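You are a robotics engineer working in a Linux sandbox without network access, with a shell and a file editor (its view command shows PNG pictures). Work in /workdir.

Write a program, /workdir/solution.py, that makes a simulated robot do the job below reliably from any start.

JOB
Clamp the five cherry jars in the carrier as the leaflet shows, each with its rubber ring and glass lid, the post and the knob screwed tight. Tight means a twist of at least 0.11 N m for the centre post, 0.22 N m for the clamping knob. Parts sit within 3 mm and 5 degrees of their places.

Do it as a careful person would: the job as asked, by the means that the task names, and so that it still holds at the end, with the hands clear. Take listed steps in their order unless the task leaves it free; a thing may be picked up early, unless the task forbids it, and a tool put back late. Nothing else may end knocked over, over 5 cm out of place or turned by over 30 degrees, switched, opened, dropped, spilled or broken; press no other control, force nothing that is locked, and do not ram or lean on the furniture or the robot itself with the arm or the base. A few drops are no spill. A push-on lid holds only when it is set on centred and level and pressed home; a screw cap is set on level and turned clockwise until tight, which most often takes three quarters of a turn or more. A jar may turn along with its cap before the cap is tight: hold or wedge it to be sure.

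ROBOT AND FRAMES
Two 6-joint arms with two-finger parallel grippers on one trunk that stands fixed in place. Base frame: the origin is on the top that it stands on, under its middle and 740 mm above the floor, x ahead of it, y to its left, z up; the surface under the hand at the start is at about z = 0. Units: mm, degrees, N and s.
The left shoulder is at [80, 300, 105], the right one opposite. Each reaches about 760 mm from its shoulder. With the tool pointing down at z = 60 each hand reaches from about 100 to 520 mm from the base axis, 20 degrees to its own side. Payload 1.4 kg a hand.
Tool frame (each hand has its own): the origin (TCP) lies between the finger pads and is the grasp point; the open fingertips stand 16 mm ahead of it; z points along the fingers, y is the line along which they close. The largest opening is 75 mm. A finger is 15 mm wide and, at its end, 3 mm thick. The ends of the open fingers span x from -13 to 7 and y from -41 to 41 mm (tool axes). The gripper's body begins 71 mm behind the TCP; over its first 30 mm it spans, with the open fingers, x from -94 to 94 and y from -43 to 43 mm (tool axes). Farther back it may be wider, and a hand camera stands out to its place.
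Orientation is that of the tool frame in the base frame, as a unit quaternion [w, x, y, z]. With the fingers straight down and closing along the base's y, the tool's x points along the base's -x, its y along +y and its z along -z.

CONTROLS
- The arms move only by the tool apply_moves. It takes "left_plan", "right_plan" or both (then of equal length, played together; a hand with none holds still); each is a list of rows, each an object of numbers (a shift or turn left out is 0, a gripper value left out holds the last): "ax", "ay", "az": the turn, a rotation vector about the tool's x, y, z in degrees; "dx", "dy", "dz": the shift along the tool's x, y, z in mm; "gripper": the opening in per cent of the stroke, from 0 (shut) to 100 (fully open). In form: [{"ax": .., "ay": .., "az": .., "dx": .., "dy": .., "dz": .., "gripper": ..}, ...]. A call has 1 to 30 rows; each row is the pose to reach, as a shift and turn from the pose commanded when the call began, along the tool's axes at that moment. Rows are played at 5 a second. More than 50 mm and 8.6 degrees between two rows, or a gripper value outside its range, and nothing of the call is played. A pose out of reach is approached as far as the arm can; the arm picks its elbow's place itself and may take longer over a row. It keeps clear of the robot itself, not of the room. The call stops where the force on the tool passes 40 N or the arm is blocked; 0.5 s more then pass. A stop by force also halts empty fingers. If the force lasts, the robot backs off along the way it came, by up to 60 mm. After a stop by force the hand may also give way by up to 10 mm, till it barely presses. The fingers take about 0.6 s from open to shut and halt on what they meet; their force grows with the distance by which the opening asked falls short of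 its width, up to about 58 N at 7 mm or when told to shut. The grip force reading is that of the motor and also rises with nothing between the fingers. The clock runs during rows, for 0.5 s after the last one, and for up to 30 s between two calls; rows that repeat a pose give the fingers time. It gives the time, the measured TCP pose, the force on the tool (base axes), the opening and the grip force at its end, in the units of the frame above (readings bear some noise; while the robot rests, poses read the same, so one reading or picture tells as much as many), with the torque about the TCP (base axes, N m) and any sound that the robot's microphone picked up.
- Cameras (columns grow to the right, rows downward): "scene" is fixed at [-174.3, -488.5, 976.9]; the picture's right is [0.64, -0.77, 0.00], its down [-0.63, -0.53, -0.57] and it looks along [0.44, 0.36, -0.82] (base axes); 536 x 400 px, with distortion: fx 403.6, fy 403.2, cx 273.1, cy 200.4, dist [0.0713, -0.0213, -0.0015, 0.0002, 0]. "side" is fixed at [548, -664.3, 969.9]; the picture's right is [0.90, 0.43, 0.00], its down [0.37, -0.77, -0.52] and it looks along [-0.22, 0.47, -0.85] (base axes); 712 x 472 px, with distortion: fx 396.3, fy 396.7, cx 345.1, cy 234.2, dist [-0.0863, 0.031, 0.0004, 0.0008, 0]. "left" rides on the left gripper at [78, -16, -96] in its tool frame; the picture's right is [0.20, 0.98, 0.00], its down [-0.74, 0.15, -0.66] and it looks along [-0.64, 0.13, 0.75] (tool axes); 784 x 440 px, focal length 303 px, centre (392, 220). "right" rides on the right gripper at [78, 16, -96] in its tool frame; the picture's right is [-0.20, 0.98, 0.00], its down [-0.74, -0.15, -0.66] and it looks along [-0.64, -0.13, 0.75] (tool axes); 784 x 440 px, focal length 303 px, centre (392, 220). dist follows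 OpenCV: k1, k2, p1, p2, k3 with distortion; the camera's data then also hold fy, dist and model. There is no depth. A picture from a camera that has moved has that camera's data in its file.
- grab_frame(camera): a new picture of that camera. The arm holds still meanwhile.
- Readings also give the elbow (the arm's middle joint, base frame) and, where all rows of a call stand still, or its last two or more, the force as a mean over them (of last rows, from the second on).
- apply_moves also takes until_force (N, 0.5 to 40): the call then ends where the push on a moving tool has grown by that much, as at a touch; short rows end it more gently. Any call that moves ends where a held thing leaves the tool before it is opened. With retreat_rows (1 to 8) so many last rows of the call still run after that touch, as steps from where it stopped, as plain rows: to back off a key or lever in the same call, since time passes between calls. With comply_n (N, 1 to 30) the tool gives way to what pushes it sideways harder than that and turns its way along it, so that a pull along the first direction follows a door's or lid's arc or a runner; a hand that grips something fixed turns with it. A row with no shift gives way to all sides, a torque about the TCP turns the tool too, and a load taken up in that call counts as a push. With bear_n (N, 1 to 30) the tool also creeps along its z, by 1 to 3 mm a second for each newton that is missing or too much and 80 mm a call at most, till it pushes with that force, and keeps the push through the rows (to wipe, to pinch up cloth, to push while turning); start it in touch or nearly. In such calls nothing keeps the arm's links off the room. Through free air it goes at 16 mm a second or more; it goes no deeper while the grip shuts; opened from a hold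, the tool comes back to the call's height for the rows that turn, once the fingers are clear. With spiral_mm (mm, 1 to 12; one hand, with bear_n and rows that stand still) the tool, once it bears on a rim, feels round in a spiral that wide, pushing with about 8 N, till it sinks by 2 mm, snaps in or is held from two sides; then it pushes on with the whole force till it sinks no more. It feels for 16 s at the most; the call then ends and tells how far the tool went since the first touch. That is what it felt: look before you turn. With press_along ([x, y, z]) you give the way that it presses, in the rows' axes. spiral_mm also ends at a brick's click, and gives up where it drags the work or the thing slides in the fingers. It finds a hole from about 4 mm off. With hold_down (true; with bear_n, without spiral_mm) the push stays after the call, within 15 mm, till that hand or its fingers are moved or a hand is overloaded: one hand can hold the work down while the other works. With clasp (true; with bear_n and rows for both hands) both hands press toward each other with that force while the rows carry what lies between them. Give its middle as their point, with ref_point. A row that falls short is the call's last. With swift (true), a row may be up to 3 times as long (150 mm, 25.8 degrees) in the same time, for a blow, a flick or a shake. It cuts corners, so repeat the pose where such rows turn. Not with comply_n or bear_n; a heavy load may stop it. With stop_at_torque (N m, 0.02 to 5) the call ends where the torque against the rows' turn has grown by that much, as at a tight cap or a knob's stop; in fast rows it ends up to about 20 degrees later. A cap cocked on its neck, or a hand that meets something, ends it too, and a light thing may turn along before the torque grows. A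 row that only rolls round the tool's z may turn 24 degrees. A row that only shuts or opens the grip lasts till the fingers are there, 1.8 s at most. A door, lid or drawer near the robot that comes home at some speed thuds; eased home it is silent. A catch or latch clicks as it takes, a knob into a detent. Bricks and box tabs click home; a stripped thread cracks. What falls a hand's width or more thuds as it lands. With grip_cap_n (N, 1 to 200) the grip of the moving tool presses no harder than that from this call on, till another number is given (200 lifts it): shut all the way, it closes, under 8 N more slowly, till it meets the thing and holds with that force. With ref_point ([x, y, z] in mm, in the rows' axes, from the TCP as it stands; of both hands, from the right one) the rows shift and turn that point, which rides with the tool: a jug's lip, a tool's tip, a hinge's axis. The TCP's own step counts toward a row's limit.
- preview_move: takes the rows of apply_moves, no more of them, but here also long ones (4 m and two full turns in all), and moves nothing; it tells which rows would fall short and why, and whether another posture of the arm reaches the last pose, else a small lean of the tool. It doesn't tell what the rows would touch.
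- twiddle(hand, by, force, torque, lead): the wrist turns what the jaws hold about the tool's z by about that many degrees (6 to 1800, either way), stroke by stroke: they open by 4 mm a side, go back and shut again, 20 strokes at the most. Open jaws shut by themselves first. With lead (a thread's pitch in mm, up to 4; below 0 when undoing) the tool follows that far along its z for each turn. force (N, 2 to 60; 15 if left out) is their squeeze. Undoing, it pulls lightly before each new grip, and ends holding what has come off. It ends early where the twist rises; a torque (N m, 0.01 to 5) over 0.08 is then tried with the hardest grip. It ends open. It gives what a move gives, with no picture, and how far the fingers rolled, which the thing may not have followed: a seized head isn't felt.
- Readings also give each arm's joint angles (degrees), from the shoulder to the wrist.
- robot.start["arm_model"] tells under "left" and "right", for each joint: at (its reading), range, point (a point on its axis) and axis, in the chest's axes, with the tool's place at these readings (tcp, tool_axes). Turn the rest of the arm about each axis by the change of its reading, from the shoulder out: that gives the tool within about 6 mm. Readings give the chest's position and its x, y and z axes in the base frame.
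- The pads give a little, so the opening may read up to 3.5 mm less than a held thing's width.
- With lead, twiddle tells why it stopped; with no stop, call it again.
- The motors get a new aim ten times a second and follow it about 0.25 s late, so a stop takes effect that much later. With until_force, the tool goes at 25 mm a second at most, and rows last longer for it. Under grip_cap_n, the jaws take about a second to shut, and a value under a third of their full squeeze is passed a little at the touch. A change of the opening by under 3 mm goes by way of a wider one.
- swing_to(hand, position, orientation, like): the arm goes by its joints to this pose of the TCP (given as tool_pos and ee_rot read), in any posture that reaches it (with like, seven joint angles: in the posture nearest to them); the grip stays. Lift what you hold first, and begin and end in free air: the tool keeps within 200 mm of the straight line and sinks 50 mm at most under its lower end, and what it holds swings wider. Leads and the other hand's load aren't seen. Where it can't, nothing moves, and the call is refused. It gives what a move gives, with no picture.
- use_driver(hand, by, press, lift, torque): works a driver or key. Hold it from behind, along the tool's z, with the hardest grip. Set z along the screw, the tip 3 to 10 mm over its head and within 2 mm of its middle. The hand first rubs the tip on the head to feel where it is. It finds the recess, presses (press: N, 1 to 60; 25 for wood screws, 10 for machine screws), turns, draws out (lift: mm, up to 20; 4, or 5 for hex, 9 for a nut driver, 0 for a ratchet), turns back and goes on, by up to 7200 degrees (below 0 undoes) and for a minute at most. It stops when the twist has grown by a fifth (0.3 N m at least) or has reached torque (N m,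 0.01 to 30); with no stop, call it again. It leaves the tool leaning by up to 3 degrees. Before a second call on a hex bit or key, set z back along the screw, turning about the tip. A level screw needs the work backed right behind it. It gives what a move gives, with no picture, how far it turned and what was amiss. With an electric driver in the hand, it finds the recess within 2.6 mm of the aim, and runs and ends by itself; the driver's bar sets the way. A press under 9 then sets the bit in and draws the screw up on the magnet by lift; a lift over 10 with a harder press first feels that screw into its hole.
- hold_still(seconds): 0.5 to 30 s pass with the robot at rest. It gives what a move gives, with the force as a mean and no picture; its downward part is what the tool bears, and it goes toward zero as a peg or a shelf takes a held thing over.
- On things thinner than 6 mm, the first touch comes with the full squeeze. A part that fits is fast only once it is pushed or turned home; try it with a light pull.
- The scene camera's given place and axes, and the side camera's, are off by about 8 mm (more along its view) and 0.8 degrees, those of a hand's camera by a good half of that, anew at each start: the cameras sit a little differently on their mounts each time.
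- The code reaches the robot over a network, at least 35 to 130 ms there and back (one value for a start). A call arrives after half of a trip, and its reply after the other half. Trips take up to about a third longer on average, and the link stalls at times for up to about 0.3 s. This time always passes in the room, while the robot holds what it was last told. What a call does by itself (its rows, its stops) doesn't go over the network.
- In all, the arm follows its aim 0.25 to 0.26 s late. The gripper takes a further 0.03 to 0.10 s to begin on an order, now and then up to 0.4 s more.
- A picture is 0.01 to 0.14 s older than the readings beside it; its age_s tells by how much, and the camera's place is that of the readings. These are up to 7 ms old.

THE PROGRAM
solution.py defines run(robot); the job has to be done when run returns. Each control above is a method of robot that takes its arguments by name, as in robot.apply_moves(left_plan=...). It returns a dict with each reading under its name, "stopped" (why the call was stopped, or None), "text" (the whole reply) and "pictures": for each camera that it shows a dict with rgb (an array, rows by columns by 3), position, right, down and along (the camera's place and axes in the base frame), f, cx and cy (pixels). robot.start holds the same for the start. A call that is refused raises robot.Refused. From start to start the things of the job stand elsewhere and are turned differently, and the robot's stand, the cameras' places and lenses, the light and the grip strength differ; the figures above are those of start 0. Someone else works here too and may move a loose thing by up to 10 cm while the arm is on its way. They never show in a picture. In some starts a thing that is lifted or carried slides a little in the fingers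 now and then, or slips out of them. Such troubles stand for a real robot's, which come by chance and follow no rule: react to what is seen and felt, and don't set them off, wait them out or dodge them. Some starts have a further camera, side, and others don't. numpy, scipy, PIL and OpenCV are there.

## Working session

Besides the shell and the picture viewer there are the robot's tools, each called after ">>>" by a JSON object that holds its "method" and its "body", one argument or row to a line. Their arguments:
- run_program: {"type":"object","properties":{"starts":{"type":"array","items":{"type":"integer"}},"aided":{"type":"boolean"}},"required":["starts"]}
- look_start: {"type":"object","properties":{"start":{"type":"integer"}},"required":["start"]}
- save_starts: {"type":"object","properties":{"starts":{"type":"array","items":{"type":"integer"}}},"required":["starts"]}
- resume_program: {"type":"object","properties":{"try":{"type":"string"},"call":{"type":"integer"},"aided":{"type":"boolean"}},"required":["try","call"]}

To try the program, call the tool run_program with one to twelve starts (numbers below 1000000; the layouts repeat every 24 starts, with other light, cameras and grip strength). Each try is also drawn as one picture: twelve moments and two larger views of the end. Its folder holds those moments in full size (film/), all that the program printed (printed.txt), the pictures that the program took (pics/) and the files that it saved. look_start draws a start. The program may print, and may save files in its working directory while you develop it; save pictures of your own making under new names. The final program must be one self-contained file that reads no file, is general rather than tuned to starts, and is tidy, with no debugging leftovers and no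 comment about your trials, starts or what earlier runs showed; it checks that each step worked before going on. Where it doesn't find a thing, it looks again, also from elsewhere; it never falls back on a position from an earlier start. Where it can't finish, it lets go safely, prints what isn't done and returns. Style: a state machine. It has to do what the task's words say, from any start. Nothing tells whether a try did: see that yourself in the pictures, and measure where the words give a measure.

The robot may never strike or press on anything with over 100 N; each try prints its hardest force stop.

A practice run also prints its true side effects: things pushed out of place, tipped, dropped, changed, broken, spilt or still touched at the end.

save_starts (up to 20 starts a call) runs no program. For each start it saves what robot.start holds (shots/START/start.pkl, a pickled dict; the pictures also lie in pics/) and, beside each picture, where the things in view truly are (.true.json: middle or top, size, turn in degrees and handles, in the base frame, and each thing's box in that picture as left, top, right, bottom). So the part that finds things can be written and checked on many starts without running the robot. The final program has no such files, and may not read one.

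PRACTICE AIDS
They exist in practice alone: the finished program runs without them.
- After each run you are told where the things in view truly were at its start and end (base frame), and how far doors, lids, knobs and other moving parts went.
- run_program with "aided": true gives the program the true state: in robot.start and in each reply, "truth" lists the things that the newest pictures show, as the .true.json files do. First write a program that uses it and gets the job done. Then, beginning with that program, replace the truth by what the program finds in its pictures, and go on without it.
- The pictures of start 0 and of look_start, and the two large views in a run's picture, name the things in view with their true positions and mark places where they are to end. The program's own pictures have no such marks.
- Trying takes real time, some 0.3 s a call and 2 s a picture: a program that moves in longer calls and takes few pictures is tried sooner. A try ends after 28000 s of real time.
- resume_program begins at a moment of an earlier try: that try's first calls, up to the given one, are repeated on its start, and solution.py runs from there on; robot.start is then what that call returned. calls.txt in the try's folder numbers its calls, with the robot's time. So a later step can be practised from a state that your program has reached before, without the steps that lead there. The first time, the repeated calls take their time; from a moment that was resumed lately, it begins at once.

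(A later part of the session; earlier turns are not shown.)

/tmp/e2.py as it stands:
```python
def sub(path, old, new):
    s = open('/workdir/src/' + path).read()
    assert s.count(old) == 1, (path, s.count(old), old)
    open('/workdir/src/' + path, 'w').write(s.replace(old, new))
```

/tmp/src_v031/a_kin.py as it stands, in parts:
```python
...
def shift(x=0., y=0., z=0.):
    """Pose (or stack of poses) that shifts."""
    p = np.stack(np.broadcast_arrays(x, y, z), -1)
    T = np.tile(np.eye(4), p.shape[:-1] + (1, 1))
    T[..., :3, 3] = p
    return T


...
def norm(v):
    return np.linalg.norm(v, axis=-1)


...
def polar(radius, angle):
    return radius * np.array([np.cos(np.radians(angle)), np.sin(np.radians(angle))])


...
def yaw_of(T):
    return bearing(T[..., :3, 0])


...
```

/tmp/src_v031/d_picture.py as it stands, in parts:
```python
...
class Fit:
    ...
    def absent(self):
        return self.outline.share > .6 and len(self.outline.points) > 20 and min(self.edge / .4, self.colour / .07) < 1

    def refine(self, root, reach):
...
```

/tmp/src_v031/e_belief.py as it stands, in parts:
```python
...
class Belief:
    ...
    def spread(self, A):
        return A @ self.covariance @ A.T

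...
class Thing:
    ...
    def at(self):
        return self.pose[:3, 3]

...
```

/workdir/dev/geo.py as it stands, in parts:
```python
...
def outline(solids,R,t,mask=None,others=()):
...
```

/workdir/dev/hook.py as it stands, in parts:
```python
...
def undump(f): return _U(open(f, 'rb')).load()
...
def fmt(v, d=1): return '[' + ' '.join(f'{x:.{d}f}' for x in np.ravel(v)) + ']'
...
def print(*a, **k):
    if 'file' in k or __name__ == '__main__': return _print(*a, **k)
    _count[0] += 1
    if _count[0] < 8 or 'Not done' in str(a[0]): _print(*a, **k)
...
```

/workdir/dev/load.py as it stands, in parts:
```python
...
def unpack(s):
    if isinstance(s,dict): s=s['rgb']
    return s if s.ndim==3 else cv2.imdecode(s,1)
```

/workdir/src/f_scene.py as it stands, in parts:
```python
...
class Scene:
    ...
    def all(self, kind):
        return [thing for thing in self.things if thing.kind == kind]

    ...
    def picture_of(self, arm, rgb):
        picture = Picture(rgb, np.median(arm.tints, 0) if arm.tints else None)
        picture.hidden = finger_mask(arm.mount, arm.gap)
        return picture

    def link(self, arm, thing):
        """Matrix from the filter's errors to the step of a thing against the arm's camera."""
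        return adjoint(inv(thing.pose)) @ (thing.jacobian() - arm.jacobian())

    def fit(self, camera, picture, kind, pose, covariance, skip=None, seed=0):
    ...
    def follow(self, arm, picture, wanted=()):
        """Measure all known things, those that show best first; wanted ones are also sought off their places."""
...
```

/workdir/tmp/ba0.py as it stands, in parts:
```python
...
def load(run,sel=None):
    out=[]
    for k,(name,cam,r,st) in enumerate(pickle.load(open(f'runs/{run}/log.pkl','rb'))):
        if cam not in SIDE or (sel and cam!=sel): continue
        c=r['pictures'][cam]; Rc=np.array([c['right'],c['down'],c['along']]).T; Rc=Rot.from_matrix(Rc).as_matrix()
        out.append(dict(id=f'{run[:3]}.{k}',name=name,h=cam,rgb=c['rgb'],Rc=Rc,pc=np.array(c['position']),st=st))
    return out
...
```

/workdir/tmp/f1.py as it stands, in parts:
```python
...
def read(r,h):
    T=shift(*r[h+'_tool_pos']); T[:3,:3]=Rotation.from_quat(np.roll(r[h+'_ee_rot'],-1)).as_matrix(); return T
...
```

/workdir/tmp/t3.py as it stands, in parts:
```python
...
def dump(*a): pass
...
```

```bash
cd /workdir && sed -n 298,365p runs/032_start223/trace.txt | cut -c1-150; echo; sed -n 385,440p runs/032_start219/trace.txt | cut -c1-150
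```

```text
  289 8r rel[-0.0 0.0 0.0] tilt 0.0 yaw -0 F[0 -0 -1] Tz 0.04 gap 66.4/0  
289 CHECK jar  t=581 cpu=103
  290 LOOK seen rel[-1.0 0.2 0.5] tilt 0.0 yaw -0 kcrrrJJJrjlP 
OFFSET True [1.0 0.5 0.0 0.0] [250 53 46]y170t0
290 CHOOSE   t=581 cpu=104
290 APPROACH jar left at [675 315 -0] pitch 52 -> SPOT[350 360 0] t=581 cpu=106
  291 25r hand[-54.4 58.6 96.7 -0.1 0.1 -0.3] F[-4 -2 -1] Tz -0.01 gap 75.0/0  
  292 LOOK seen hand[-56.2 57.4 95.5 -0.2 0.5 -0.5] j 
  293 6r hand[1.9 0.1 61.2 -0.1 0.3 -0.0] F[5 0 2] Tz -0.03 gap 75.0/0  
  294 LOOK seen hand[0.0 0.0 60.5 -0.1 0.4 -0.0] j 
294 GRASP jar  t=592 cpu=108
  295 8r hand[2.1 -0.8 20.1 -0.1 0.1 0.1] F[3 0 0] Tz 0.00 gap 75.0/0  
  296 LOOK UNSEEN hand[2.1 -0.8 20.1 -0.1 0.1 0.1]  
TROUBLE the jar is not where it was
296 RECOVER jar  t=595 cpu=108
  297 2r rel[325.5 -44.7 -0.0] tilt 0.0 yaw -0 F[2 1 -0] Tz -0.01 gap 75.0/0  
  298 7r rel[325.5 -44.7 -0.0] tilt 0.0 yaw -0 F[-5 -2 -1] Tz -0.05 gap 75.0/0  
  299 LOOK seen rel[325.6 -44.7 -0.0] tilt 0.0 yaw -0 j 
299 CHOOSE   t=599 cpu=109
299 APPROACH jar left at [676 315 -0] pitch 52 -> SPOT[350 360 0] t=599 cpu=110
  300 LOOK seen hand[2.6 -0.9 68.2 0.1 -0.6 0.2] j 
  301 3r hand[-1.1 0.3 61.1 -0.1 0.4 0.2] F[0 -0 1] Tz 0.03 gap 75.0/0  
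  302 LOOK seen hand[-1.5 -0.6 60.9 -0.2 0.4 0.2] j 
302 GRASP jar  t=603 cpu=111
  303 8r hand[-0.1 0.3 18.7 -0.2 0.4 0.2] F[2 -0 0] Tz -0.03 gap 75.0/0  
  304 LOOK UNSEEN hand[-0.1 0.3 18.7 -0.2 0.4 0.2]  
TROUBLE the jar is not where it was
304 RECOVER jar  t=606 cpu=112
  305 2r rel[325.7 -44.6 -0.0] tilt 0.0 yaw -0 F[2 0 1] Tz 0.01 gap 75.0/0  
  306 7r rel[325.7 -44.6 -0.0] tilt 0.0 yaw -0 F[-3 -1 -2] Tz 0.01 gap 75.0/0  
  307 LOOK seen rel[325.8 -44.5 -0.0] tilt 0.0 yaw -0 j 
307 CHOOSE   t=610 cpu=112
307 APPROACH jar left at [676 316 -0] pitch 52 -> SPOT[350 360 0] t=610 cpu=114
  308 LOOK seen hand[-0.0 -0.9 65.3 -0.0 -0.4 0.3] j 
  309 3r hand[1.1 0.4 64.2 0.2 0.0 0.0] F[-4 -1 -1] Tz -0.02 gap 75.0/0  
  310 LOOK seen hand[0.8 -0.3 64.3 0.2 0.0 0.0] j 
310 GRASP jar  t=614 cpu=115
  311 8r hand[-2.3 1.0 15.4 -0.0 1.0 0.1] F[1 -0 -1] Tz 0.00 gap 75.0/0  
  312 LOOK UNSEEN hand[-2.3 1.0 15.4 -0.0 1.0 0.1]  
TROUBLE the jar is not where it was
312 RECOVER jar  t=617 cpu=116
  313 2r rel[325.8 -44.4 -0.0] tilt 0.0 yaw -0 F[2 -0 -0] Tz 0.00 gap 75.0/0  
  314 7r rel[325.8 -44.4 -0.0] tilt 0.0 yaw -0 F[-4 -0 -1] Tz 0.04 gap 75.0/0  
  315 LOOK seen rel[325.8 -44.4 -0.0] tilt 0.0 yaw -0 j 
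315 CHOOSE   t=621 cpu=116
315 APPROACH jar left at [676 316 -0] pitch 52 -> SPOT[350 360 0] t=621 cpu=118
  316 LOOK seen hand[-1.6 -0.4 64.3 0.1 0.1 0.1] j 
  317 3r hand[0.2 1.2 63.6 -0.2 -0.0 -0.2] F[-5 -1 -2] Tz 0.03 gap 75.0/0  
  318 LOOK seen hand[-0.2 0.4 63.7 -0.2 -0.0 -0.2] j 
318 GRASP jar  t=625 cpu=119
  319 8r hand[-1.0 0.9 13.3 -0.2 0.8 -0.1] F[4 0 0] Tz 0.01 gap 75.0/0  
  320 LOOK UNSEEN hand[-1.0 0.9 13.3 -0.2 0.8 -0.1]  
  321 4r hand[-0.3 -0.1 0.1 0.0 0.2 -0.1] F[-0 0 -0] Tz 0.01 gap 75.0/0  
  322 LOOK seen hand[-0.6 0.6 0.1 0.0 0.2 -0.1] j 
  323 2r hand[-1.4 0.2 -0.2 -0.1 0.2 -0.1] F[4 1 1] Tz -0.02 gap 55.1/33  
  324 5r rel[322.1 -44.6 17.7] tilt 1.0 yaw 0 F[-0 1 -4] Tz -0.02 gap 55.1/33  
  325 LOOK seen rel[322.8 -45.1 18.5] tilt 2.4 yaw 0 j inhand[-3.0 -0.2 2.2 -0.3 1.3 0.1]
325 CARRY jar  t=634 cpu=121
  326 20r rel[78.7 6.9 69.7] tilt 0.9 yaw 83 F[2 -0 -2] Tz -0.05 gap 55.1/33  
  327 LOOK seen STRAYED-jar rel[78.4 6.6 66.0] tilt 1.6 yaw 83 rj inhand[0.9 0.0 3.7 -0.1 0.1 -0.2]
  328 6r rel[2.6 -3.4 26.5] tilt 0.8 yaw 101 F[2 -0 -3] Tz 0.00 gap 55.1/33  
  329 LOOK seen rel[2.4 -3.4 25.5] tilt 0.7 yaw 101 rj inhand[1.0 0.0 3.6 -0.1 0.1 -0.2]
  330 6r rel[-0.4 0.4 5.9] tilt 0.5 yaw 101 F[0 0 -2] Tz 0.01 gap 55.1/32  
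  331 LOOK seen rel[0.7 -0.2 5.9] tilt 0.5 yaw 101 rj inhand[1.0 0.0 3.6 -0.1 0.1 -0.3]
331 SEAT jar  t=645 cpu=122
  332 3r rel[0.4 0.7 3.0] tilt 0.3 yaw 101 F[-1 -0 -1] Tz 0.02 gap 55.1/32  
  333 3r rel[-0.7 0.3 1.0] tilt 0.4 yaw 101 F[-0 0 -2] Tz 0.02 gap 55.1/33  
  334 3r rel[-0.0 2.0 0.7] tilt 0.3 yaw 101 F[-1 -3 4] Tz -0.03 gap 55.1/33  

  354 5r rel[0.0 0.0 0.0] tilt 0.0 yaw -1 F[0 1 -1] Tz 0.03 gap 15.5/0  
354 CHECK ring  t=705 cpu=146
  355 LOOK seen STRAYED-ring rel[-0.4 0.4 3.9] tilt 8.7 yaw 0 cJwkRrJJJllP 
OFFSET True [0.6 3.9 8.7 0.2] [132 -107 80]y-174t9
355 CHOOSE   t=705 cpu=146
  356 23r rel[-65.3 -0.6 -74.3] tilt 0.1 yaw -144 F[0 0 1] Tz 0.07 gap 15.5/0  
356 APPROACH ring right at [138 -105 78] pitch 8 -> [137 -105 74] t=712 cpu=148
  357 16r hand[81.7 -16.7 66.1 4.1 -4.3 -17.0] F[-0 -0 1] Tz 0.00 gap 19.2/0  
  358 LOOK seen hand[81.8 -17.6 66.8 4.1 -4.4 -17.1] lJwkrRrJJJlP 
  359 9r hand[-2.2 0.2 39.6 0.1 0.1 0.2] F[0 1 2] Tz 0.03 gap 19.2/0  
  360 LOOK seen hand[-3.0 0.3 40.2 -0.1 0.2 -0.0] clJwkRrJJP 
360 GRASP ring  t=719 cpu=149
  361 6r hand[-0.0 0.1 10.3 -0.2 0.2 -0.7] F[-1 -0 1] Tz -0.03 gap 19.2/0  
  362 LOOK seen hand[-0.5 0.1 10.3 -0.3 0.4 -0.7] clJwkRrJJJP 
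  363 4r hand[-0.5 -0.0 3.8 0.5 0.2 -0.2] F[2 0 17] Tz -0.01 gap 19.2/0  
TROUBLE the hand does not get to the ring
363 RECOVER ring  t=724 cpu=150
  364 2r rel[-0.9 0.4 3.5] tilt 8.5 yaw 1 F[-0 -1 16] Tz 0.02 gap 28.9/0  
  365 8r rel[-0.9 0.4 3.5] tilt 8.5 yaw 1 F[-1 -2 -2] Tz 0.00 gap 29.2/0  
  366 LOOK UNSEEN rel[-0.9 0.4 3.5] tilt 8.5 yaw 1 clJwkRJP 
366 CHOOSE   t=728 cpu=150
366 APPROACH ring right at [138 -105 78] pitch 16 -> [137 -105 74] t=728 cpu=151
  367 LOOK seen STRAYED-ring hand[-0.1 -3.9 52.3 0.2 11.1 15.1] clJwkRrJP 
  368 6r hand[0.1 -1.9 40.0 -0.1 0.1 0.5] F[-0 1 1] Tz 0.00 gap 19.2/0  
  369 LOOK seen hand[-0.7 -1.7 39.8 -0.2 0.1 0.1] clJwkrRrJJJlsP 
369 GRASP ring  t=732 cpu=153
  370 6r hand[0.5 -0.1 10.6 0.0 0.0 -0.2] F[-0 -0 4] Tz 0.05 gap 19.2/0  
  371 LOOK seen hand[0.4 -0.3 10.8 0.1 -0.0 -0.2] clJwkrRrrJJlP 
  372 4r hand[0.4 -2.3 5.6 0.1 -0.0 -0.3] F[-2 -1 32] Tz -0.09 gap 19.2/0  
TROUBLE the hand does not get to the ring
372 RECOVER ring  t=736 cpu=153
  373 2r rel[-0.8 0.7 -0.4] tilt 0.2 yaw 1 F[-2 -3 31] Tz -0.10 gap 29.2/0  
  374 8r rel[-0.8 0.7 -0.4] tilt 0.2 yaw 1 F[-0 -1 -1] Tz 0.01 gap 29.2/0  
  375 LOOK seen rel[-0.8 0.7 -0.4] tilt 0.1 yaw 1 clJwkrRrrJJlP 
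375 CHOOSE   t=740 cpu=154
375 APPROACH ring right at [413 86 16] pitch 10 -> [258 -131 74] t=740 cpu=156
  376 13r hand[-72.8 -1.9 82.2 -0.3 -6.8 20.7] F[-2 -3 -1] Tz -0.01 gap 19.2/0  
  377 LOOK seen STRAYED-ring hand[-68.7 0.9 82.2 -0.4 -7.0 20.7] clJkrJJlP 
  378 5r hand[-0.8 -0.7 39.3 0.0 -0.0 0.1] F[-4 -4 -2] Tz 0.00 gap 19.2/0  
  379 LOOK seen hand[-0.5 -0.9 39.2 0.1 -0.0 0.3] cwkrJJ 
379 GRASP ring  t=748 cpu=158
  380 6r hand[-1.9 0.2 6.5 -0.2 0.5 0.0] F[3 3 0] Tz -0.01 gap 19.2/0  
  381 LOOK seen hand[-1.3 -0.7 5.8 -0.2 0.5 0.1] crJ 
  382 3r hand[-0.6 0.7 1.8 -0.1 0.2 -0.1] F[1 1 1] Tz 0.02 gap 19.2/0  
  383 LOOK seen hand[-0.5 0.7 2.1 -0.1 0.3 -0.1] cr 
  384 3r hand[-0.6 0.5 1.5 0.6 0.2 -0.2] F[4 1 2] Tz 0.02 gap 19.2/0  
  385 3r hand[1.3 0.9 0.6 0.1 -0.5 -0.0] F[-3 -4 -1] Tz -0.01 gap 19.2/0  
  386 2r hand[0.9 2.3 2.3 0.4 -0.1 -0.0] F[3 2 3] Tz 0.01 gap 4.1/10  
  387 5r rel[23.5 263.7 -41.1] tilt 0.9 yaw -154 F[-4 -2 -0] Tz 0.00 gap 4.1/10  
  388 LOOK UNSEEN rel[23.6 263.7 -41.1] tilt 0.9 yaw -154 clJJ inhand[-1.6 -0.2 1.8 0.9 -0.8 0.1]
388 CARRY ring  t=759 cpu=160
  389 25r rel[-64.2 67.1 39.1] tilt 6.1 yaw -41 F[1 2 0] Tz -0.04 gap 4.1/10  
  390 LOOK UNSEEN rel[-64.7 67.6 38.9] tilt 6.3 yaw -41 clJwkJJ inhand[-1.6 -0.2 1.8 0.9 -0.8 0.1]
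  391 14r rel[1.3 1.7 40.3] tilt 8.3 yaw -0 F[1 1 1] Tz -0.05 gap 4.1/10  
  392 LOOK UNSEEN rel[0.8 2.7 40.1] tilt 8.3 yaw -0 clJwkRRJP inhand[-1.6 -0.2 1.8 0.9 -0.8 0.1]
  393 6r rel[0.8 -2.3 20.3] tilt 8.0 yaw -0 F[0 1 1] Tz -0.01 gap 4.1/10  
```

```bash
cd /workdir && sed -n 183,232p runs/032_start216/trace.txt | cut -c1-150; echo; sed -n 298,335p runs/032_start211/trace.txt | cut -c1-150;  sed -n 395,420p runs/032_start210/trace.txt | cut -c1-150
```

```text
OFFSET True [0.9 0.4 0.1 0.0] [366 -39 46]y-155t0
197 CHOOSE   t=424 cpu=67
197 APPROACH jar left at [198 428 0] pitch 16 -> [335 -107 8] t=424 cpu=69
  198 16r hand[72.5 -25.5 81.7 -2.9 -2.1 -9.0] F[1 1 1] Tz 0.04 gap 74.9/0  
  199 LOOK seen hand[72.5 -26.0 81.5 -2.9 -2.2 -9.0] jj 
  200 5r hand[1.3 1.6 64.0 -0.1 -0.3 0.0] F[2 1 1] Tz -0.02 gap 74.9/0  
  201 LOOK seen hand[1.4 1.4 63.9 -0.3 -0.3 0.0] j 
201 GRASP jar  t=433 cpu=70
  202 8r hand[0.7 1.2 19.5 -0.2 -0.1 -0.0] F[0 1 1] Tz 0.01 gap 74.9/0  
  203 LOOK seen hand[0.5 1.3 19.4 -0.1 -0.0 -0.1] jj 
  204 5r hand[-0.3 0.6 -0.3 0.3 0.3 0.0] F[-1 0 1] Tz -0.02 gap 74.9/0  
  205 LOOK seen hand[-0.6 0.8 -0.3 0.4 0.3 0.1] jj 
  206 2r hand[-0.7 1.1 -0.9 0.6 0.5 0.1] F[-1 -2 0] Tz 0.05 gap 55.1/39  
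  207 5r rel[-537.4 124.8 16.3] tilt 0.2 yaw 63 F[0 -1 -4] Tz -0.01 gap 55.1/39  
  208 LOOK seen rel[-538.4 124.8 16.9] tilt 0.8 yaw 63 jj inhand[0.2 0.1 -1.9 0.2 -0.1 -0.0]
208 CARRY jar  t=441 cpu=72
TROUBLE there is no clear way
208 RECOVER jar  t=441 cpu=80
  209 4r rel[-538.1 125.5 29.9] tilt 0.8 yaw 62 F[-1 -0 -4] Tz -0.05 gap 55.1/39  
  210 LOOK seen rel[-538.3 125.4 30.0] tilt 0.9 yaw 62 jj inhand[0.2 0.1 -1.9 0.2 -0.2 -0.0]
210 CARRY jar  t=451 cpu=80
TROUBLE there is no clear way
210 RECOVER jar  t=451 cpu=88
  211 4r rel[-537.6 124.3 41.1] tilt 0.9 yaw 62 F[0 0 -4] Tz -0.02 gap 55.1/39  
  212 LOOK seen rel[-537.8 124.3 41.2] tilt 0.9 yaw 62 jj inhand[0.2 0.1 -1.9 0.1 -0.2 -0.0]
212 CARRY jar  t=461 cpu=88
  213 25r rel[-48.2 -61.2 57.9] tilt 0.6 yaw 25 F[-0 0 -1] Tz -0.01 gap 55.1/39  
  214 LOOK seen rel[-48.0 -61.6 58.1] tilt 0.7 yaw 25 cJrrjrj inhand[0.2 0.1 -1.9 0.1 -0.2 -0.0]
  215 7r rel[0.0 0.6 25.5] tilt 0.1 yaw -0 F[-1 0 -3] Tz -0.01 gap 55.1/39  
  216 LOOK seen rel[-0.3 -0.1 25.6] tilt 0.2 yaw -0 cJrrrJjP inhand[0.2 0.1 -1.9 0.1 -0.2 -0.0]
  217 6r rel[-0.3 -0.0 5.8] tilt 0.3 yaw -0 F[-1 0 -1] Tz 0.02 gap 55.1/39  
  218 LOOK seen rel[-0.2 -0.0 5.8] tilt 0.3 yaw -0 crrrjP inhand[0.2 0.1 -2.0 0.1 -0.2 -0.0]
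218 SEAT jar  t=474 cpu=92
  219 3r rel[0.7 -0.6 2.1] tilt 0.0 yaw -0 F[0 -1 0] Tz 0.02 gap 55.1/40  
  220 3r rel[0.6 -0.5 1.8] tilt 0.0 yaw -0 F[-1 1 0] Tz 0.00 gap 55.1/39  
  221 3r rel[0.2 -0.9 1.0] tilt 0.2 yaw -0 F[-2 1 12] Tz -0.02 gap 55.1/39  
  222 LOOK seen rel[0.3 -0.6 1.8] tilt 0.2 yaw -0 crrrJjP inhand[0.2 0.1 -2.0 0.1 -0.2 -0.0]
  223 3r rel[-0.2 -0.5 2.1] tilt 0.2 yaw 0 F[-1 2 7] Tz 0.01 gap 55.1/39  
223 RELEASE jar  t=481 cpu=93
  224 2r rel[-0.7 1.3 0.9] tilt 0.3 yaw 0 F[-2 1 -1] Tz 0.00 gap 66.1/0  
  225 8r rel[-0.7 1.3 0.0] tilt 0.0 yaw -0 F[0 0 -2] Tz -0.02 gap 66.1/0  
225 CHECK jar  t=484 cpu=93
  226 LOOK seen rel[0.1 -0.4 0.0] tilt 0.0 yaw -0 cJrrrrJjjwP 
226 CHOOSE   t=484 cpu=94
  227 17r rel[115.6 149.4 0.0] tilt 0.1 yaw 153 F[-0 -0 -1] Tz 0.02 gap 66.1/0  
227 APPROACH jar right at [310 140 0] pitch 10 -> [335 -107 8] t=491 cpu=96
  228 29r hand[69.6 -67.2 95.4 5.6 -0.4 -21.7] F[1 4 1] Tz 0.01 gap 74.9/0  
  229 LOOK seen hand[69.1 -67.8 94.5 5.7 -0.3 -21.5] cJrrrJrjP 
  230 6r hand[2.1 -0.4 62.2 0.1 -0.2 -0.2] F[1 4 1] Tz 0.01 gap 74.9/0  
  231 LOOK seen hand[3.4 -1.2 61.5 0.1 -0.1 -0.3] cjP 

  292 30r hand[-70.3 -232.6 173.7 34.8 -26.7 -87.3] F[-3 0 -3] Tz 0.00 gap 74.9/0  
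  293 11r hand[-6.3 -84.0 108.4 11.2 -8.8 -28.5] F[-4 -2 -2] Tz -0.01 gap 74.9/0  
  294 LOOK seen STRAYED-jar hand[-5.2 -84.5 107.8 11.2 -8.8 -28.5] rrrrjr 
  295 9r hand[-0.9 -0.4 61.5 0.0 0.3 0.1] F[-4 -2 -1] Tz 0.01 gap 74.9/0  
  296 LOOK seen hand[-1.5 0.1 61.6 0.1 0.2 0.1] crrrrjr 
296 GRASP jar  t=554 cpu=107
  297 8r hand[0.2 -0.6 16.7 -0.7 0.3 0.2] F[5 2 0] Tz 0.03 gap 74.9/0  
  298 LOOK seen hand[-0.2 -0.6 15.4 -0.7 0.4 0.3] rrrrjr 
  299 4r hand[-0.2 -1.1 1.1 -0.0 -0.1 0.2] F[1 1 -0] Tz -0.01 gap 74.9/0  
  300 LOOK seen hand[-0.7 -0.1 0.8 -0.1 -0.1 0.3] rrrjr 
  301 2r hand[-1.6 0.4 0.9 -0.1 0.3 0.3] F[-4 -3 1] Tz 0.00 gap 55.1/37  
  302 5r rel[-431.2 -84.8 16.2] tilt 0.4 yaw 144 F[-2 -2 -3] Tz -0.02 gap 55.1/38  
  303 LOOK seen rel[-430.5 -86.2 16.9] tilt 0.9 yaw 144 rrrrjr inhand[0.4 -0.1 0.4 -0.3 -0.4 0.3]
303 CARRY jar  t=564 cpu=109
TROUBLE there is no clear way
303 RECOVER jar  t=564 cpu=123
  304 4r rel[-431.0 -86.1 30.0] tilt 0.9 yaw 144 F[-4 -3 -4] Tz -0.03 gap 55.1/37  
  305 LOOK seen rel[-430.9 -86.3 29.9] tilt 0.9 yaw 144 crrrrjr inhand[0.4 -0.1 0.3 -0.3 -0.4 0.3]
305 CARRY jar  t=579 cpu=123
TROUBLE there is no clear way
305 RECOVER jar  t=579 cpu=137
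  306 4r rel[-431.0 -86.5 42.2] tilt 0.9 yaw 144 F[-4 -2 -4] Tz 0.00 gap 55.1/37  
  307 LOOK seen rel[-430.8 -86.4 42.3] tilt 1.0 yaw 144 crrrrjr inhand[0.4 -0.0 0.3 -0.3 -0.4 0.3]
307 CARRY jar  t=595 cpu=138
  308 10r rel[68.8 3.7 53.8] tilt 0.7 yaw -0 F[2 1 -2] Tz 0.04 gap 55.1/37  
  309 LOOK seen rel[68.4 3.3 52.8] tilt 0.8 yaw -0 rrj inhand[0.4 -0.0 0.3 -0.4 -0.4 0.3]
  310 5r rel[3.3 1.0 25.0] tilt 0.3 yaw -0 F[2 3 -2] Tz 0.01 gap 55.1/38  
  311 LOOK seen rel[2.9 0.7 24.8] tilt 0.3 yaw -0 rj inhand[0.4 -0.0 0.3 -0.4 -0.4 0.3]
  312 6r rel[0.8 -0.4 7.6] tilt 0.7 yaw -0 F[0 -1 -1] Tz 0.04 gap 55.1/37  
  313 LOOK seen rel[0.8 0.1 7.9] tilt 0.8 yaw -0 rj inhand[0.4 -0.0 0.3 -0.3 -0.4 0.3]
313 SEAT jar  t=603 cpu=139
  314 4r rel[-0.1 0.1 2.9] tilt 0.4 yaw 0 F[-0 -1 -2] Tz 0.01 gap 55.1/38  
  315 3r rel[0.5 0.1 2.2] tilt 0.3 yaw -0 F[-0 -0 -2] Tz 0.01 gap 55.1/37  
  316 3r rel[0.3 -0.1 0.6] tilt 0.2 yaw -0 F[-0 1 4] Tz -0.02 gap 55.1/37  
  317 LOOK seen rel[0.3 -0.1 0.6] tilt 0.2 yaw -0 j inhand[0.4 -0.0 0.3 -0.3 -0.4 0.3]
  318 3r rel[0.4 -0.2 0.6] tilt 0.2 yaw -0 F[0 0 4] Tz -0.03 gap 55.1/37  
318 RELEASE jar  t=609 cpu=140
  319 2r rel[0.3 -1.2 0.5] tilt 0.2 yaw 0 F[0 1 -1] Tz -0.02 gap 66.1/0  
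OFFSET True [0.8 -0.5 0.0 2.8] [114 -163 76]y-146t0
359 CHOOSE   t=698 cpu=139
359 APPROACH ring right at [468 41 16] pitch 24 -> [186 -191 75] t=698 cpu=142
  360 12r hand[-78.9 5.3 89.2 0.8 1.5 6.6] F[-3 -2 -2] Tz -0.01 gap 19.5/0  
  361 LOOK seen hand[-64.0 2.2 90.6 1.4 1.4 41.8] lrrrr 
361 CHOOSE   t=705 cpu=143
361 APPROACH ring right at [467 41 16] pitch 16 -> [186 -191 75] t=705 cpu=146
  362 4r hand[-49.2 6.4 76.5 1.6 -4.8 20.0] F[-4 -3 -2] Tz 0.02 gap 19.5/0  
  363 LOOK seen hand[-50.4 7.9 76.9 1.6 -4.7 19.6] lrrrr 
  364 5r hand[1.1 -1.9 33.2 0.1 -0.3 0.0] F[-5 -3 -1] Tz 0.03 gap 19.5/0  
  365 LOOK seen hand[-0.4 -0.8 33.3 0.0 -0.2 0.5] lrr 
365 GRASP ring  t=712 cpu=147
  366 5r hand[-0.6 -1.4 9.8 -0.7 0.7 -0.0] F[-0 -0 0] Tz 0.02 gap 19.5/0  
  367 LOOK seen hand[-0.8 -1.2 9.2 -0.6 0.7 0.1] lrr 
  368 4r hand[0.1 -1.8 0.6 0.2 -0.1 -0.4] F[5 4 2] Tz 0.00 gap 19.5/0  
  369 LOOK seen hand[-0.6 -1.0 -0.3 0.0 0.0 -0.3] lrr 
  370 2r hand[0.9 0.8 3.5 0.4 -0.8 -0.2] F[3 3 4] Tz -0.01 gap 0.0/45  
TROUBLE the fingers missed the ring
370 RECOVER ring  t=719 cpu=148
  371 2r rel[-164.7 325.3 -58.9] tilt 0.1 yaw -105 F[-3 -2 -1] Tz 0.00 gap 9.9/0  
  372 8r rel[-164.7 325.3 -58.9] tilt 0.1 yaw -105 F[3 2 1] Tz -0.02 gap 9.9/0  
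  373 LOOK seen rel[-164.7 325.3 -58.9] tilt 0.1 yaw -105 lrr 
373 CHOOSE   t=722 cpu=148
373 APPROACH ring right at [467 41 16] pitch 16 -> [186 -191 75] t=722 cpu=151
  374 LOOK seen hand[1.8 -0.6 44.5 -1.0 -7.1 -0.5] lrr 
  375 4r hand[1.7 0.8 38.0 0.2 -0.7 -0.1] F[0 2 -0] Tz -0.02 gap 19.0/0  
```

```bash
cd /workdir && cat > tmp/v4.py <<'E'
exec(open('dev/load.py').read())
for n in (294,296,304,312,320,322):
    sc,h,s,tag=undump(f'runs/032_start223/look{n:04d}.pkl')[:4]; arm=sc.arms[h]; pic=sc.picture_of(arm,unpack(s))
    t=[t for t in sc.all('jar') if t.at[0]>650][0]
    f=sc.fit(arm.camera,pic,'jar',t.pose,sc.belief.spread(sc.link(arm,t)),t)
    print(n,round(t.credit,1),f'edge {f.edge:.2f} col {f.colour:.2f} agr {f.agreement:.2f} surp {f.surprise:.1f} share {f.outline.share:.2f}',f.good,f.absent,fmt(f.step))
E
timeout 100 python tmp/v4.py; python dev/show.py 032_start223 294,296,304,312,320,322 1 "(150,0,650,300)"
```

```text
294 2.1 edge 0.57 col 0.26 agr 0.60 surp 2.6 share 0.74 True False [2.0 -0.0 0.7 -0.1 -0.1 -0.0]
296 2.5 edge 0.37 col 0.22 agr 0.43 surp 1.3 share 0.95 False True [0.8 -0.1 0.2 -0.0 -0.0 -0.0]
304 1.3 edge 0.38 col 0.23 agr 0.39 surp 2.2 share 0.97 False True [0.7 1.1 -0.2 -0.1 -0.1 -0.0]
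312 1.3 edge 0.36 col 0.23 agr 0.40 surp 3.0 share 1.00 False True [0.3 1.8 0.6 -0.0 0.0 0.0]
320 1.3 edge 0.41 col 0.22 agr 0.46 surp 1.6 share 1.00 False False [0.2 0.7 0.6 -0.1 -0.1 -0.0]
322 1.3 edge 0.49 col 0.20 agr 0.44 surp 1.0 share 1.00 True False [0.3 -0.7 -0.0 -0.0 0.0 -0.0]
['0294', '0296', '0304', '0312', '0320', '0322']
```

View /workdir/tmp/a.png

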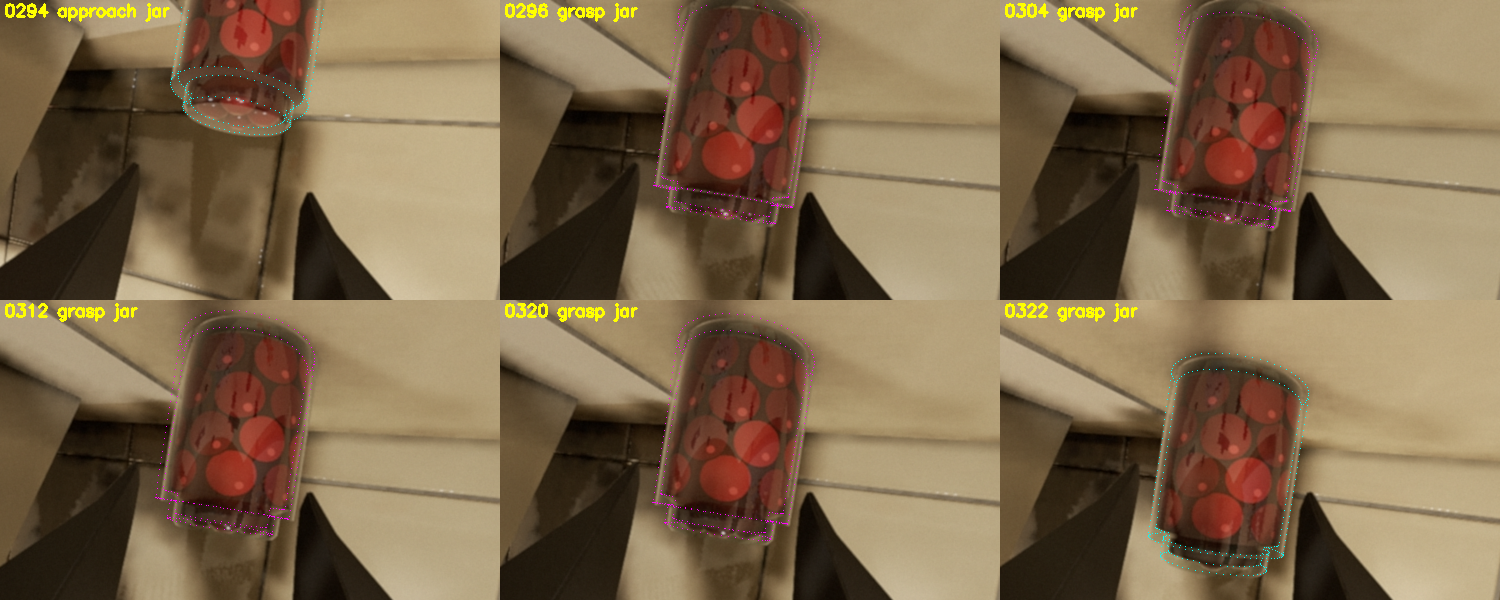

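```bash
cd /workdir && cat > tmp/v5.py <<'E'
exec(open('dev/load.py').read())
rows=[]; rng=np.random.default_rng(1)
runs=sorted(glob.glob('runs/03[12]_*'))[int(sys.argv[1])::2]
t0=time.time()
for run in runs:
    for f in sorted(glob.glob(run+'/look*.pkl')):
        if time.time()-t0>500: break
        sc,h,s,tag=undump(f)[:4]; arm=sc.arms[h]
        if not tag.startswith(('approach','grasp')) or arm.held: continue
        kind=tag.split()[1]
        if kind!='jar' and rng.random()>.3: continue
        t=min((t for t in sc.all(kind) if not t.placed),key=lambda t:norm(t.at-arm.pose[:3,3]),default=None)
        if t is None: continue
        pic=sc.picture_of(arm,unpack(s)); cov=sc.belief.spread(sc.link(arm,t))
        for d in (0,rng.uniform(18,70)):
            pose=shift(*polar(d,rng.uniform(0,360)))@t.pose
            fit=sc.fit(arm.camera,pic,kind,pose,cov,t)
            if fit.in_view: rows.append((f[5:17]+f[-8:-4],kind,d,fit.edge,float(fit.colour),fit.agreement,fit.outline.share,bool(fit.good),bool(fit.absent)))
pickle.dump(rows,open(f'tmp/v5_{sys.argv[1]}.pkl','wb'))
E
(timeout 560 python tmp/v5.py 0 & timeout 560 python tmp/v5.py 1; wait); python - <<'E'
import pickle,numpy as np
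rows=sum((pickle.load(open(f'/workdir/tmp/v5_{i}.pkl','rb')) for i in (0,1)),[])
for kind in ('jar','ring','lid','post','star','washer','knob'):
  for moved in (0,1):
    r=[x for x in rows if x[1]==kind and (x[2]>0)==moved and x[6]>.6]
    if not r: continue
    ab=[x for x in r if x[8]]
    print(kind,'moved' if moved else 'there',len(r),'good',sum(x[7] for x in r),'absent',len(ab),'of which agr>.3,.35:',sum(x[5]>.3 and x[4]>=.07 for x in ab),sum(x[5]>.35 and x[4]>=.07 for x in ab),'edge>.33&agr>.33',sum(x[3]>.33 and x[5]>.33 and x[4]>=.07 for x in ab))
    if not moved: print('    ',[(x[0][-7:],round(x[3],2),round(x[4],2),round(x[5],2)) for x in ab][:12])
E
```

```text
jar there 533 good 517 absent 11 of which agr>.3,.35: 7 5 edge>.33&agr>.33 4
     [('2000187', np.float64(0.02), 0.11, np.float64(0.02)), ('2000215', np.float64(-0.0), 0.04, np.float64(0.01)), ('2080230', np.float64(-0.05), 0.12, np.float64(0.03)), ('2100281', np.float64(0.34), 0.32, np.float64(0.31)), ('1990253', np.float64(0.37), 0.29, np.float64(0.5)), ('1990278', np.float64(0.23), 0.11, np.float64(0.31)), ('1990280', np.float64(0.28), 0.15, np.float64(0.2)), ('1990294', np.float64(0.26), 0.16, np.float64(0.38)), ('2230296', np.float64(0.37), 0.22, np.float64(0.43)), ('2230304', np.float64(0.38), 0.23, np.float64(0.39)), ('2230312', np.float64(0.36), 0.23, np.float64(0.4))]
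jar moved 501 good 0 absent 500 of which agr>.3,.35: 1 0 edge>.33&agr>.33 0
ring there 152 good 149 absent 0 of which agr>.3,.35: 0 0 edge>.33&agr>.33 0
     []
ring moved 120 good 0 absent 120 of which agr>.3,.35: 0 0 edge>.33&agr>.33 0
lid there 132 good 131 absent 1 of which agr>.3,.35: 0 0 edge>.33&agr>.33 0
     [('2190541', np.float64(-0.02), 0.0, np.float64(0.0))]
lid moved 123 good 0 absent 123 of which agr>.3,.35: 0 0 edge>.33&agr>.33 0
post there 32 good 32 absent 0 of which agr>.3,.35: 0 0 edge>.33&agr>.33 0
     []
post moved 22 good 0 absent 22 of which agr>.3,.35: 3 1 edge>.33&agr>.33 0
star there 19 good 19 absent 0 of which agr>.3,.35: 0 0 edge>.33&agr>.33 0
     []
star moved 17 good 0 absent 17 of which agr>.3,.35: 0 0 edge>.33&agr>.33 0
washer there 32 good 32 absent 0 of which agr>.3,.35: 0 0 edge>.33&agr>.33 0
     []
washer moved 25 good 0 absent 25 of which agr>.3,.35: 0 0 edge>.33&agr>.33 0
knob there 25 good 25 absent 0 of which agr>.3,.35: 0 0 edge>.33&agr>.33 0
     []
knob moved 22 good 0 absent 22 of which agr>.3,.35: 0 0 edge>.33&agr>.33 0
```

```bash
cd /workdir && python - <<'E'
exec(open('/tmp/e2.py').read())
sub('d_picture.py','''        return self.outline.share > .6 and len(self.outline.points) > 20 and min(self.edge / .4, self.colour / .07) < 1
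''','''        faint = self.colour < .07 or self.edge < .4 and self.edge + self.agreement < .68
        return faint and self.in_view and self.outline.share > .6
''')
E
python dev/build.py dev/hook.py; cat > tmp/v6.py <<'E'
exec(open('dev/load.py').read())
for n in (366,368,370,372):
    sc,h,s,tag=undump(f'runs/032_start217/look{n:04d}.pkl')[:4]; arm=sc.arms[h]; pic=sc.picture_of(arm,unpack(s))
    t=min(sc.all('ring'),key=lambda t:norm(t.at[:2]-[448,475])); y=yaw_of(t.pose); sc.follow(arm,pic,[t]); print(n,round(y),'->',round(yaw_of(t.pose)),'(true -178)')
E
timeout 100 python tmp/v6.py; timeout 100 python tmp/v4.py; sed -n 20,75p runs/032_start211/trace.txt | cut -c1-150
```

```text
2537 lines
366 -99 -> 147 (true -178)
368 -89 -> 167 (true -178)
370 -88 -> 178 (true -178)
372 -89 -> -179 (true -178)
294 2.1 edge 0.57 col 0.26 agr 0.60 surp 2.6 share 0.74 True False [2.0 -0.0 0.7 -0.1 -0.1 -0.0]
296 2.5 edge 0.37 col 0.22 agr 0.43 surp 1.3 share 0.95 False False [0.8 -0.1 0.2 -0.0 -0.0 -0.0]
304 1.3 edge 0.38 col 0.23 agr 0.39 surp 2.2 share 0.97 False False [0.7 1.1 -0.2 -0.1 -0.1 -0.0]
312 1.3 edge 0.36 col 0.23 agr 0.40 surp 3.0 share 1.00 False False [0.3 1.8 0.6 -0.0 0.0 0.0]
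320 1.3 edge 0.41 col 0.22 agr 0.46 surp 1.6 share 1.00 False False [0.2 0.7 0.6 -0.1 -0.1 -0.0]
322 1.3 edge 0.49 col 0.20 agr 0.44 surp 1.0 share 1.00 True False [0.3 -0.7 -0.0 -0.0 0.0 -0.0]
  59 6r rel[3.6 -0.2 37.1] tilt 0.7 yaw -36 F[-4 -4 -3] Tz -0.04 gap 17.9/53  
  60 LOOK seen rel[3.1 0.0 37.4] tilt 0.7 yaw -36 clwkrlrp inhand[1.3 0.3 -4.6 -3.0 -0.7 8.1]
  61 6r rel[0.7 1.8 13.1] tilt 0.2 yaw -36 F[-4 -4 -3] Tz -0.03 gap 17.9/53  
  62 LOOK seen rel[1.0 2.5 13.0] tilt 0.2 yaw -36 clkrlp inhand[1.3 0.3 -4.6 -3.1 -0.7 8.3]
62 SEAT post  t=121 cpu=25
  63 3r rel[-0.5 0.7 10.9] tilt 0.5 yaw -36 F[0 1 -1] Tz 0.04 gap 17.9/53  
  64 4r rel[-0.2 3.4 9.9] tilt 1.0 yaw -36 F[3 2 5] Tz -0.01 gap 17.9/53  
  65 LOOK seen STRAYED-carrier rel[-0.5 1.3 10.6] tilt 1.0 yaw -36 clkrlp inhand[1.4 0.3 -4.7 -3.1 -0.7 8.4]
  66 4r rel[2.7 -1.4 16.7] tilt 0.6 yaw -36 F[-4 -4 -4] Tz 0.03 gap 17.9/53  
  67 LOOK seen rel[2.3 -1.8 16.5] tilt 0.6 yaw -36 clkrlrp inhand[1.4 0.3 -4.7 -3.1 -0.8 8.5]
  68 4r rel[0.2 -0.7 8.3] tilt 0.0 yaw -36 F[-4 -5 -5] Tz -0.02 gap 17.9/53  
  69 3r rel[-0.1 0.1 9.4] tilt 0.2 yaw -36 F[-2 -1 -3] Tz 0.00 gap 17.9/53  
  70 4r rel[-0.1 0.6 8.3] tilt 0.1 yaw -36 F[5 3 4] Tz -0.02 gap 17.9/53  
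  71 LOOK seen rel[0.1 0.6 7.9] tilt 0.1 yaw -36 clkrlp inhand[1.6 0.3 -4.9 -3.1 -0.8 8.6]
  72 4r rel[-1.0 0.7 14.5] tilt 0.1 yaw -36 F[-3 -3 -3] Tz -0.03 gap 17.9/53  
  73 LOOK seen rel[-1.1 1.1 14.9] tilt 0.2 yaw -36 clkrlp inhand[1.7 0.3 -5.0 -3.1 -0.9 8.6]
  74 4r rel[-2.1 1.1 12.3] tilt 0.4 yaw -36 F[-2 -3 -2] Tz -0.01 gap 17.9/53  
  75 3r rel[-0.4 -1.8 8.5] tilt 0.2 yaw -36 F[0 1 -1] Tz 0.00 gap 17.9/52  
  76 4r rel[0.1 0.7 8.0] tilt 0.2 yaw -36 F[2 4 4] Tz -0.01 gap 17.9/53  
  77 LOOK seen rel[0.5 0.4 8.3] tilt 0.1 yaw -36 clkrlp inhand[1.8 0.3 -5.1 -3.2 -0.9 8.6]
  78 4r rel[1.3 -0.5 11.8] tilt 0.2 yaw -36 F[-2 -2 -3] Tz 0.00 gap 17.9/53  
  79 LOOK seen rel[1.0 0.1 11.4] tilt 0.1 yaw -36 clkrlp inhand[1.9 0.3 -5.2 -3.2 -1.0 8.6]
  80 3r rel[-0.5 -0.5 9.8] tilt 0.1 yaw -36 F[3 3 -1] Tz -0.02 gap 17.9/54  
  81 3r rel[0.6 0.3 10.9] tilt 0.1 yaw -36 F[2 4 -1] Tz 0.02 gap 17.9/53  
  82 4r rel[0.6 1.0 8.2] tilt 0.5 yaw -36 F[4 3 3] Tz 0.00 gap 17.9/53  
  83 LOOK seen rel[0.8 0.5 8.6] tilt 0.5 yaw -36 clkrlp inhand[2.0 0.4 -5.3 -3.2 -1.0 8.7]
  84 4r rel[2.0 -0.1 14.6] tilt 0.8 yaw -36 F[-2 -2 -2] Tz 0.02 gap 17.9/53  
  85 LOOK seen rel[2.0 -0.0 14.7] tilt 0.6 yaw -36 clkrlp inhand[2.1 0.4 -5.4 -3.2 -1.1 8.7]
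  86 4r rel[0.5 0.3 8.9] tilt 0.1 yaw -36 F[-5 -4 -7] Tz 0.06 gap 17.9/53  
  87 3r rel[-0.0 0.1 10.4] tilt 0.1 yaw -36 F[2 3 -2] Tz 0.02 gap 17.9/53  
  88 4r rel[0.2 0.8 8.5] tilt 0.3 yaw -36 F[-1 -2 -2] Tz -0.02 gap 17.9/53  
  89 LOOK seen rel[0.3 0.6 8.9] tilt 0.3 yaw -36 clkrlp inhand[2.1 0.4 -5.5 -3.2 -1.1 8.7]
  90 4r rel[-1.3 1.2 15.6] tilt 0.1 yaw -36 F[-3 -3 -4] Tz -0.01 gap 17.9/53  
  91 LOOK seen rel[-1.2 1.3 15.5] tilt 0.1 yaw -36 clkrlp inhand[2.2 0.4 -5.6 -3.2 -1.1 8.7]
  92 4r rel[-1.4 0.3 11.7] tilt 0.3 yaw -36 F[1 -1 0] Tz -0.04 gap 17.9/53  
  93 3r rel[-0.9 -0.6 11.2] tilt 0.2 yaw -36 F[1 1 3] Tz 0.00 gap 17.9/53  
  94 4r rel[0.8 1.5 8.3] tilt 0.6 yaw -36 F[0 -1 -1] Tz 0.00 gap 17.9/53  
  95 LOOK seen STRAYED-post rel[-0.1 -0.1 8.3] tilt 0.7 yaw -36 clkrlp inhand[2.2 0.4 -4.9 -3.2 -2.5 9.2]
  96 4r rel[-0.2 -1.1 9.7] tilt 1.2 yaw -36 F[3 2 -1] Tz 0.04 gap 17.9/53  
  97 LOOK seen rel[-0.5 -0.3 8.3] tilt 1.1 yaw -36 clkrlp inhand[2.1 0.3 -4.9 -3.3 -2.4 9.3]
TROUBLE the post does not go on
97 RECOVER post  t=164 cpu=37
  98 5r rel[0.3 -0.8 30.9] tilt 1.1 yaw -36 F[-3 -3 -3] Tz 0.02 gap 17.9/53  
  99 LOOK seen rel[0.4 -1.1 31.6] tilt 1.1 yaw -36 clwkrlrp inhand[2.1 0.3 -4.9 -3.3 -2.3 9.3]
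99 CARRY post  t=167 cpu=38
  100 LOOK seen rel[0.5 -1.1 31.6] tilt 1.1 yaw -36 clwkrlrp inhand[2.1 0.3 -4.9 -3.3 -2.2 9.3]
  101 3r rel[-1.2 -2.5 29.9] tilt 1.0 yaw -36 F[-0 -1 -2] Tz 0.02 gap 17.9/53  
  102 LOOK seen STRAYED-carrier rel[-0.9 -0.2 29.1] tilt 0.9 yaw -36 clkrlrp inhand[2.1 0.3 -4.8 -3.3 -2.2 9.3]
  103 5r rel[-1.0 -0.5 15.3] tilt 0.5 yaw -36 F[4 3 -0] Tz -0.03 gap 17.9/53  
  104 LOOK seen rel[-0.9 -0.1 14.8] tilt 0.5 yaw -36 clkrlp inhand[2.0 0.3 -4.8 -3.3 -2.2 9.3]
104 SEAT post  t=173 cpu=42
  105 4r rel[-0.6 0.7 11.2] tilt 0.3 yaw -36 F[3 4 -2] Tz -0.02 gap 17.9/53  
  106 3r rel[2.5 0.9 15.3] tilt 0.8 yaw -36 F[-4 -2 -3] Tz -0.05 gap 17.9/53  
  107 5r rel[1.2 1.9 6.9] tilt 1.0 yaw -36 F[2 2 6] Tz -0.04 gap 17.9/53  
  108 LOOK seen STRAYED-post rel[-0.0 -0.0 7.4] tilt 0.4 yaw -36 clrlp inhand[1.7 0.3 -4.1 -3.4 -3.6 9.5]
  109 4r rel[-0.3 -0.7 9.4] tilt 0.8 yaw -36 F[-0 -0 -3] Tz 0.02 gap 17.9/53  
```

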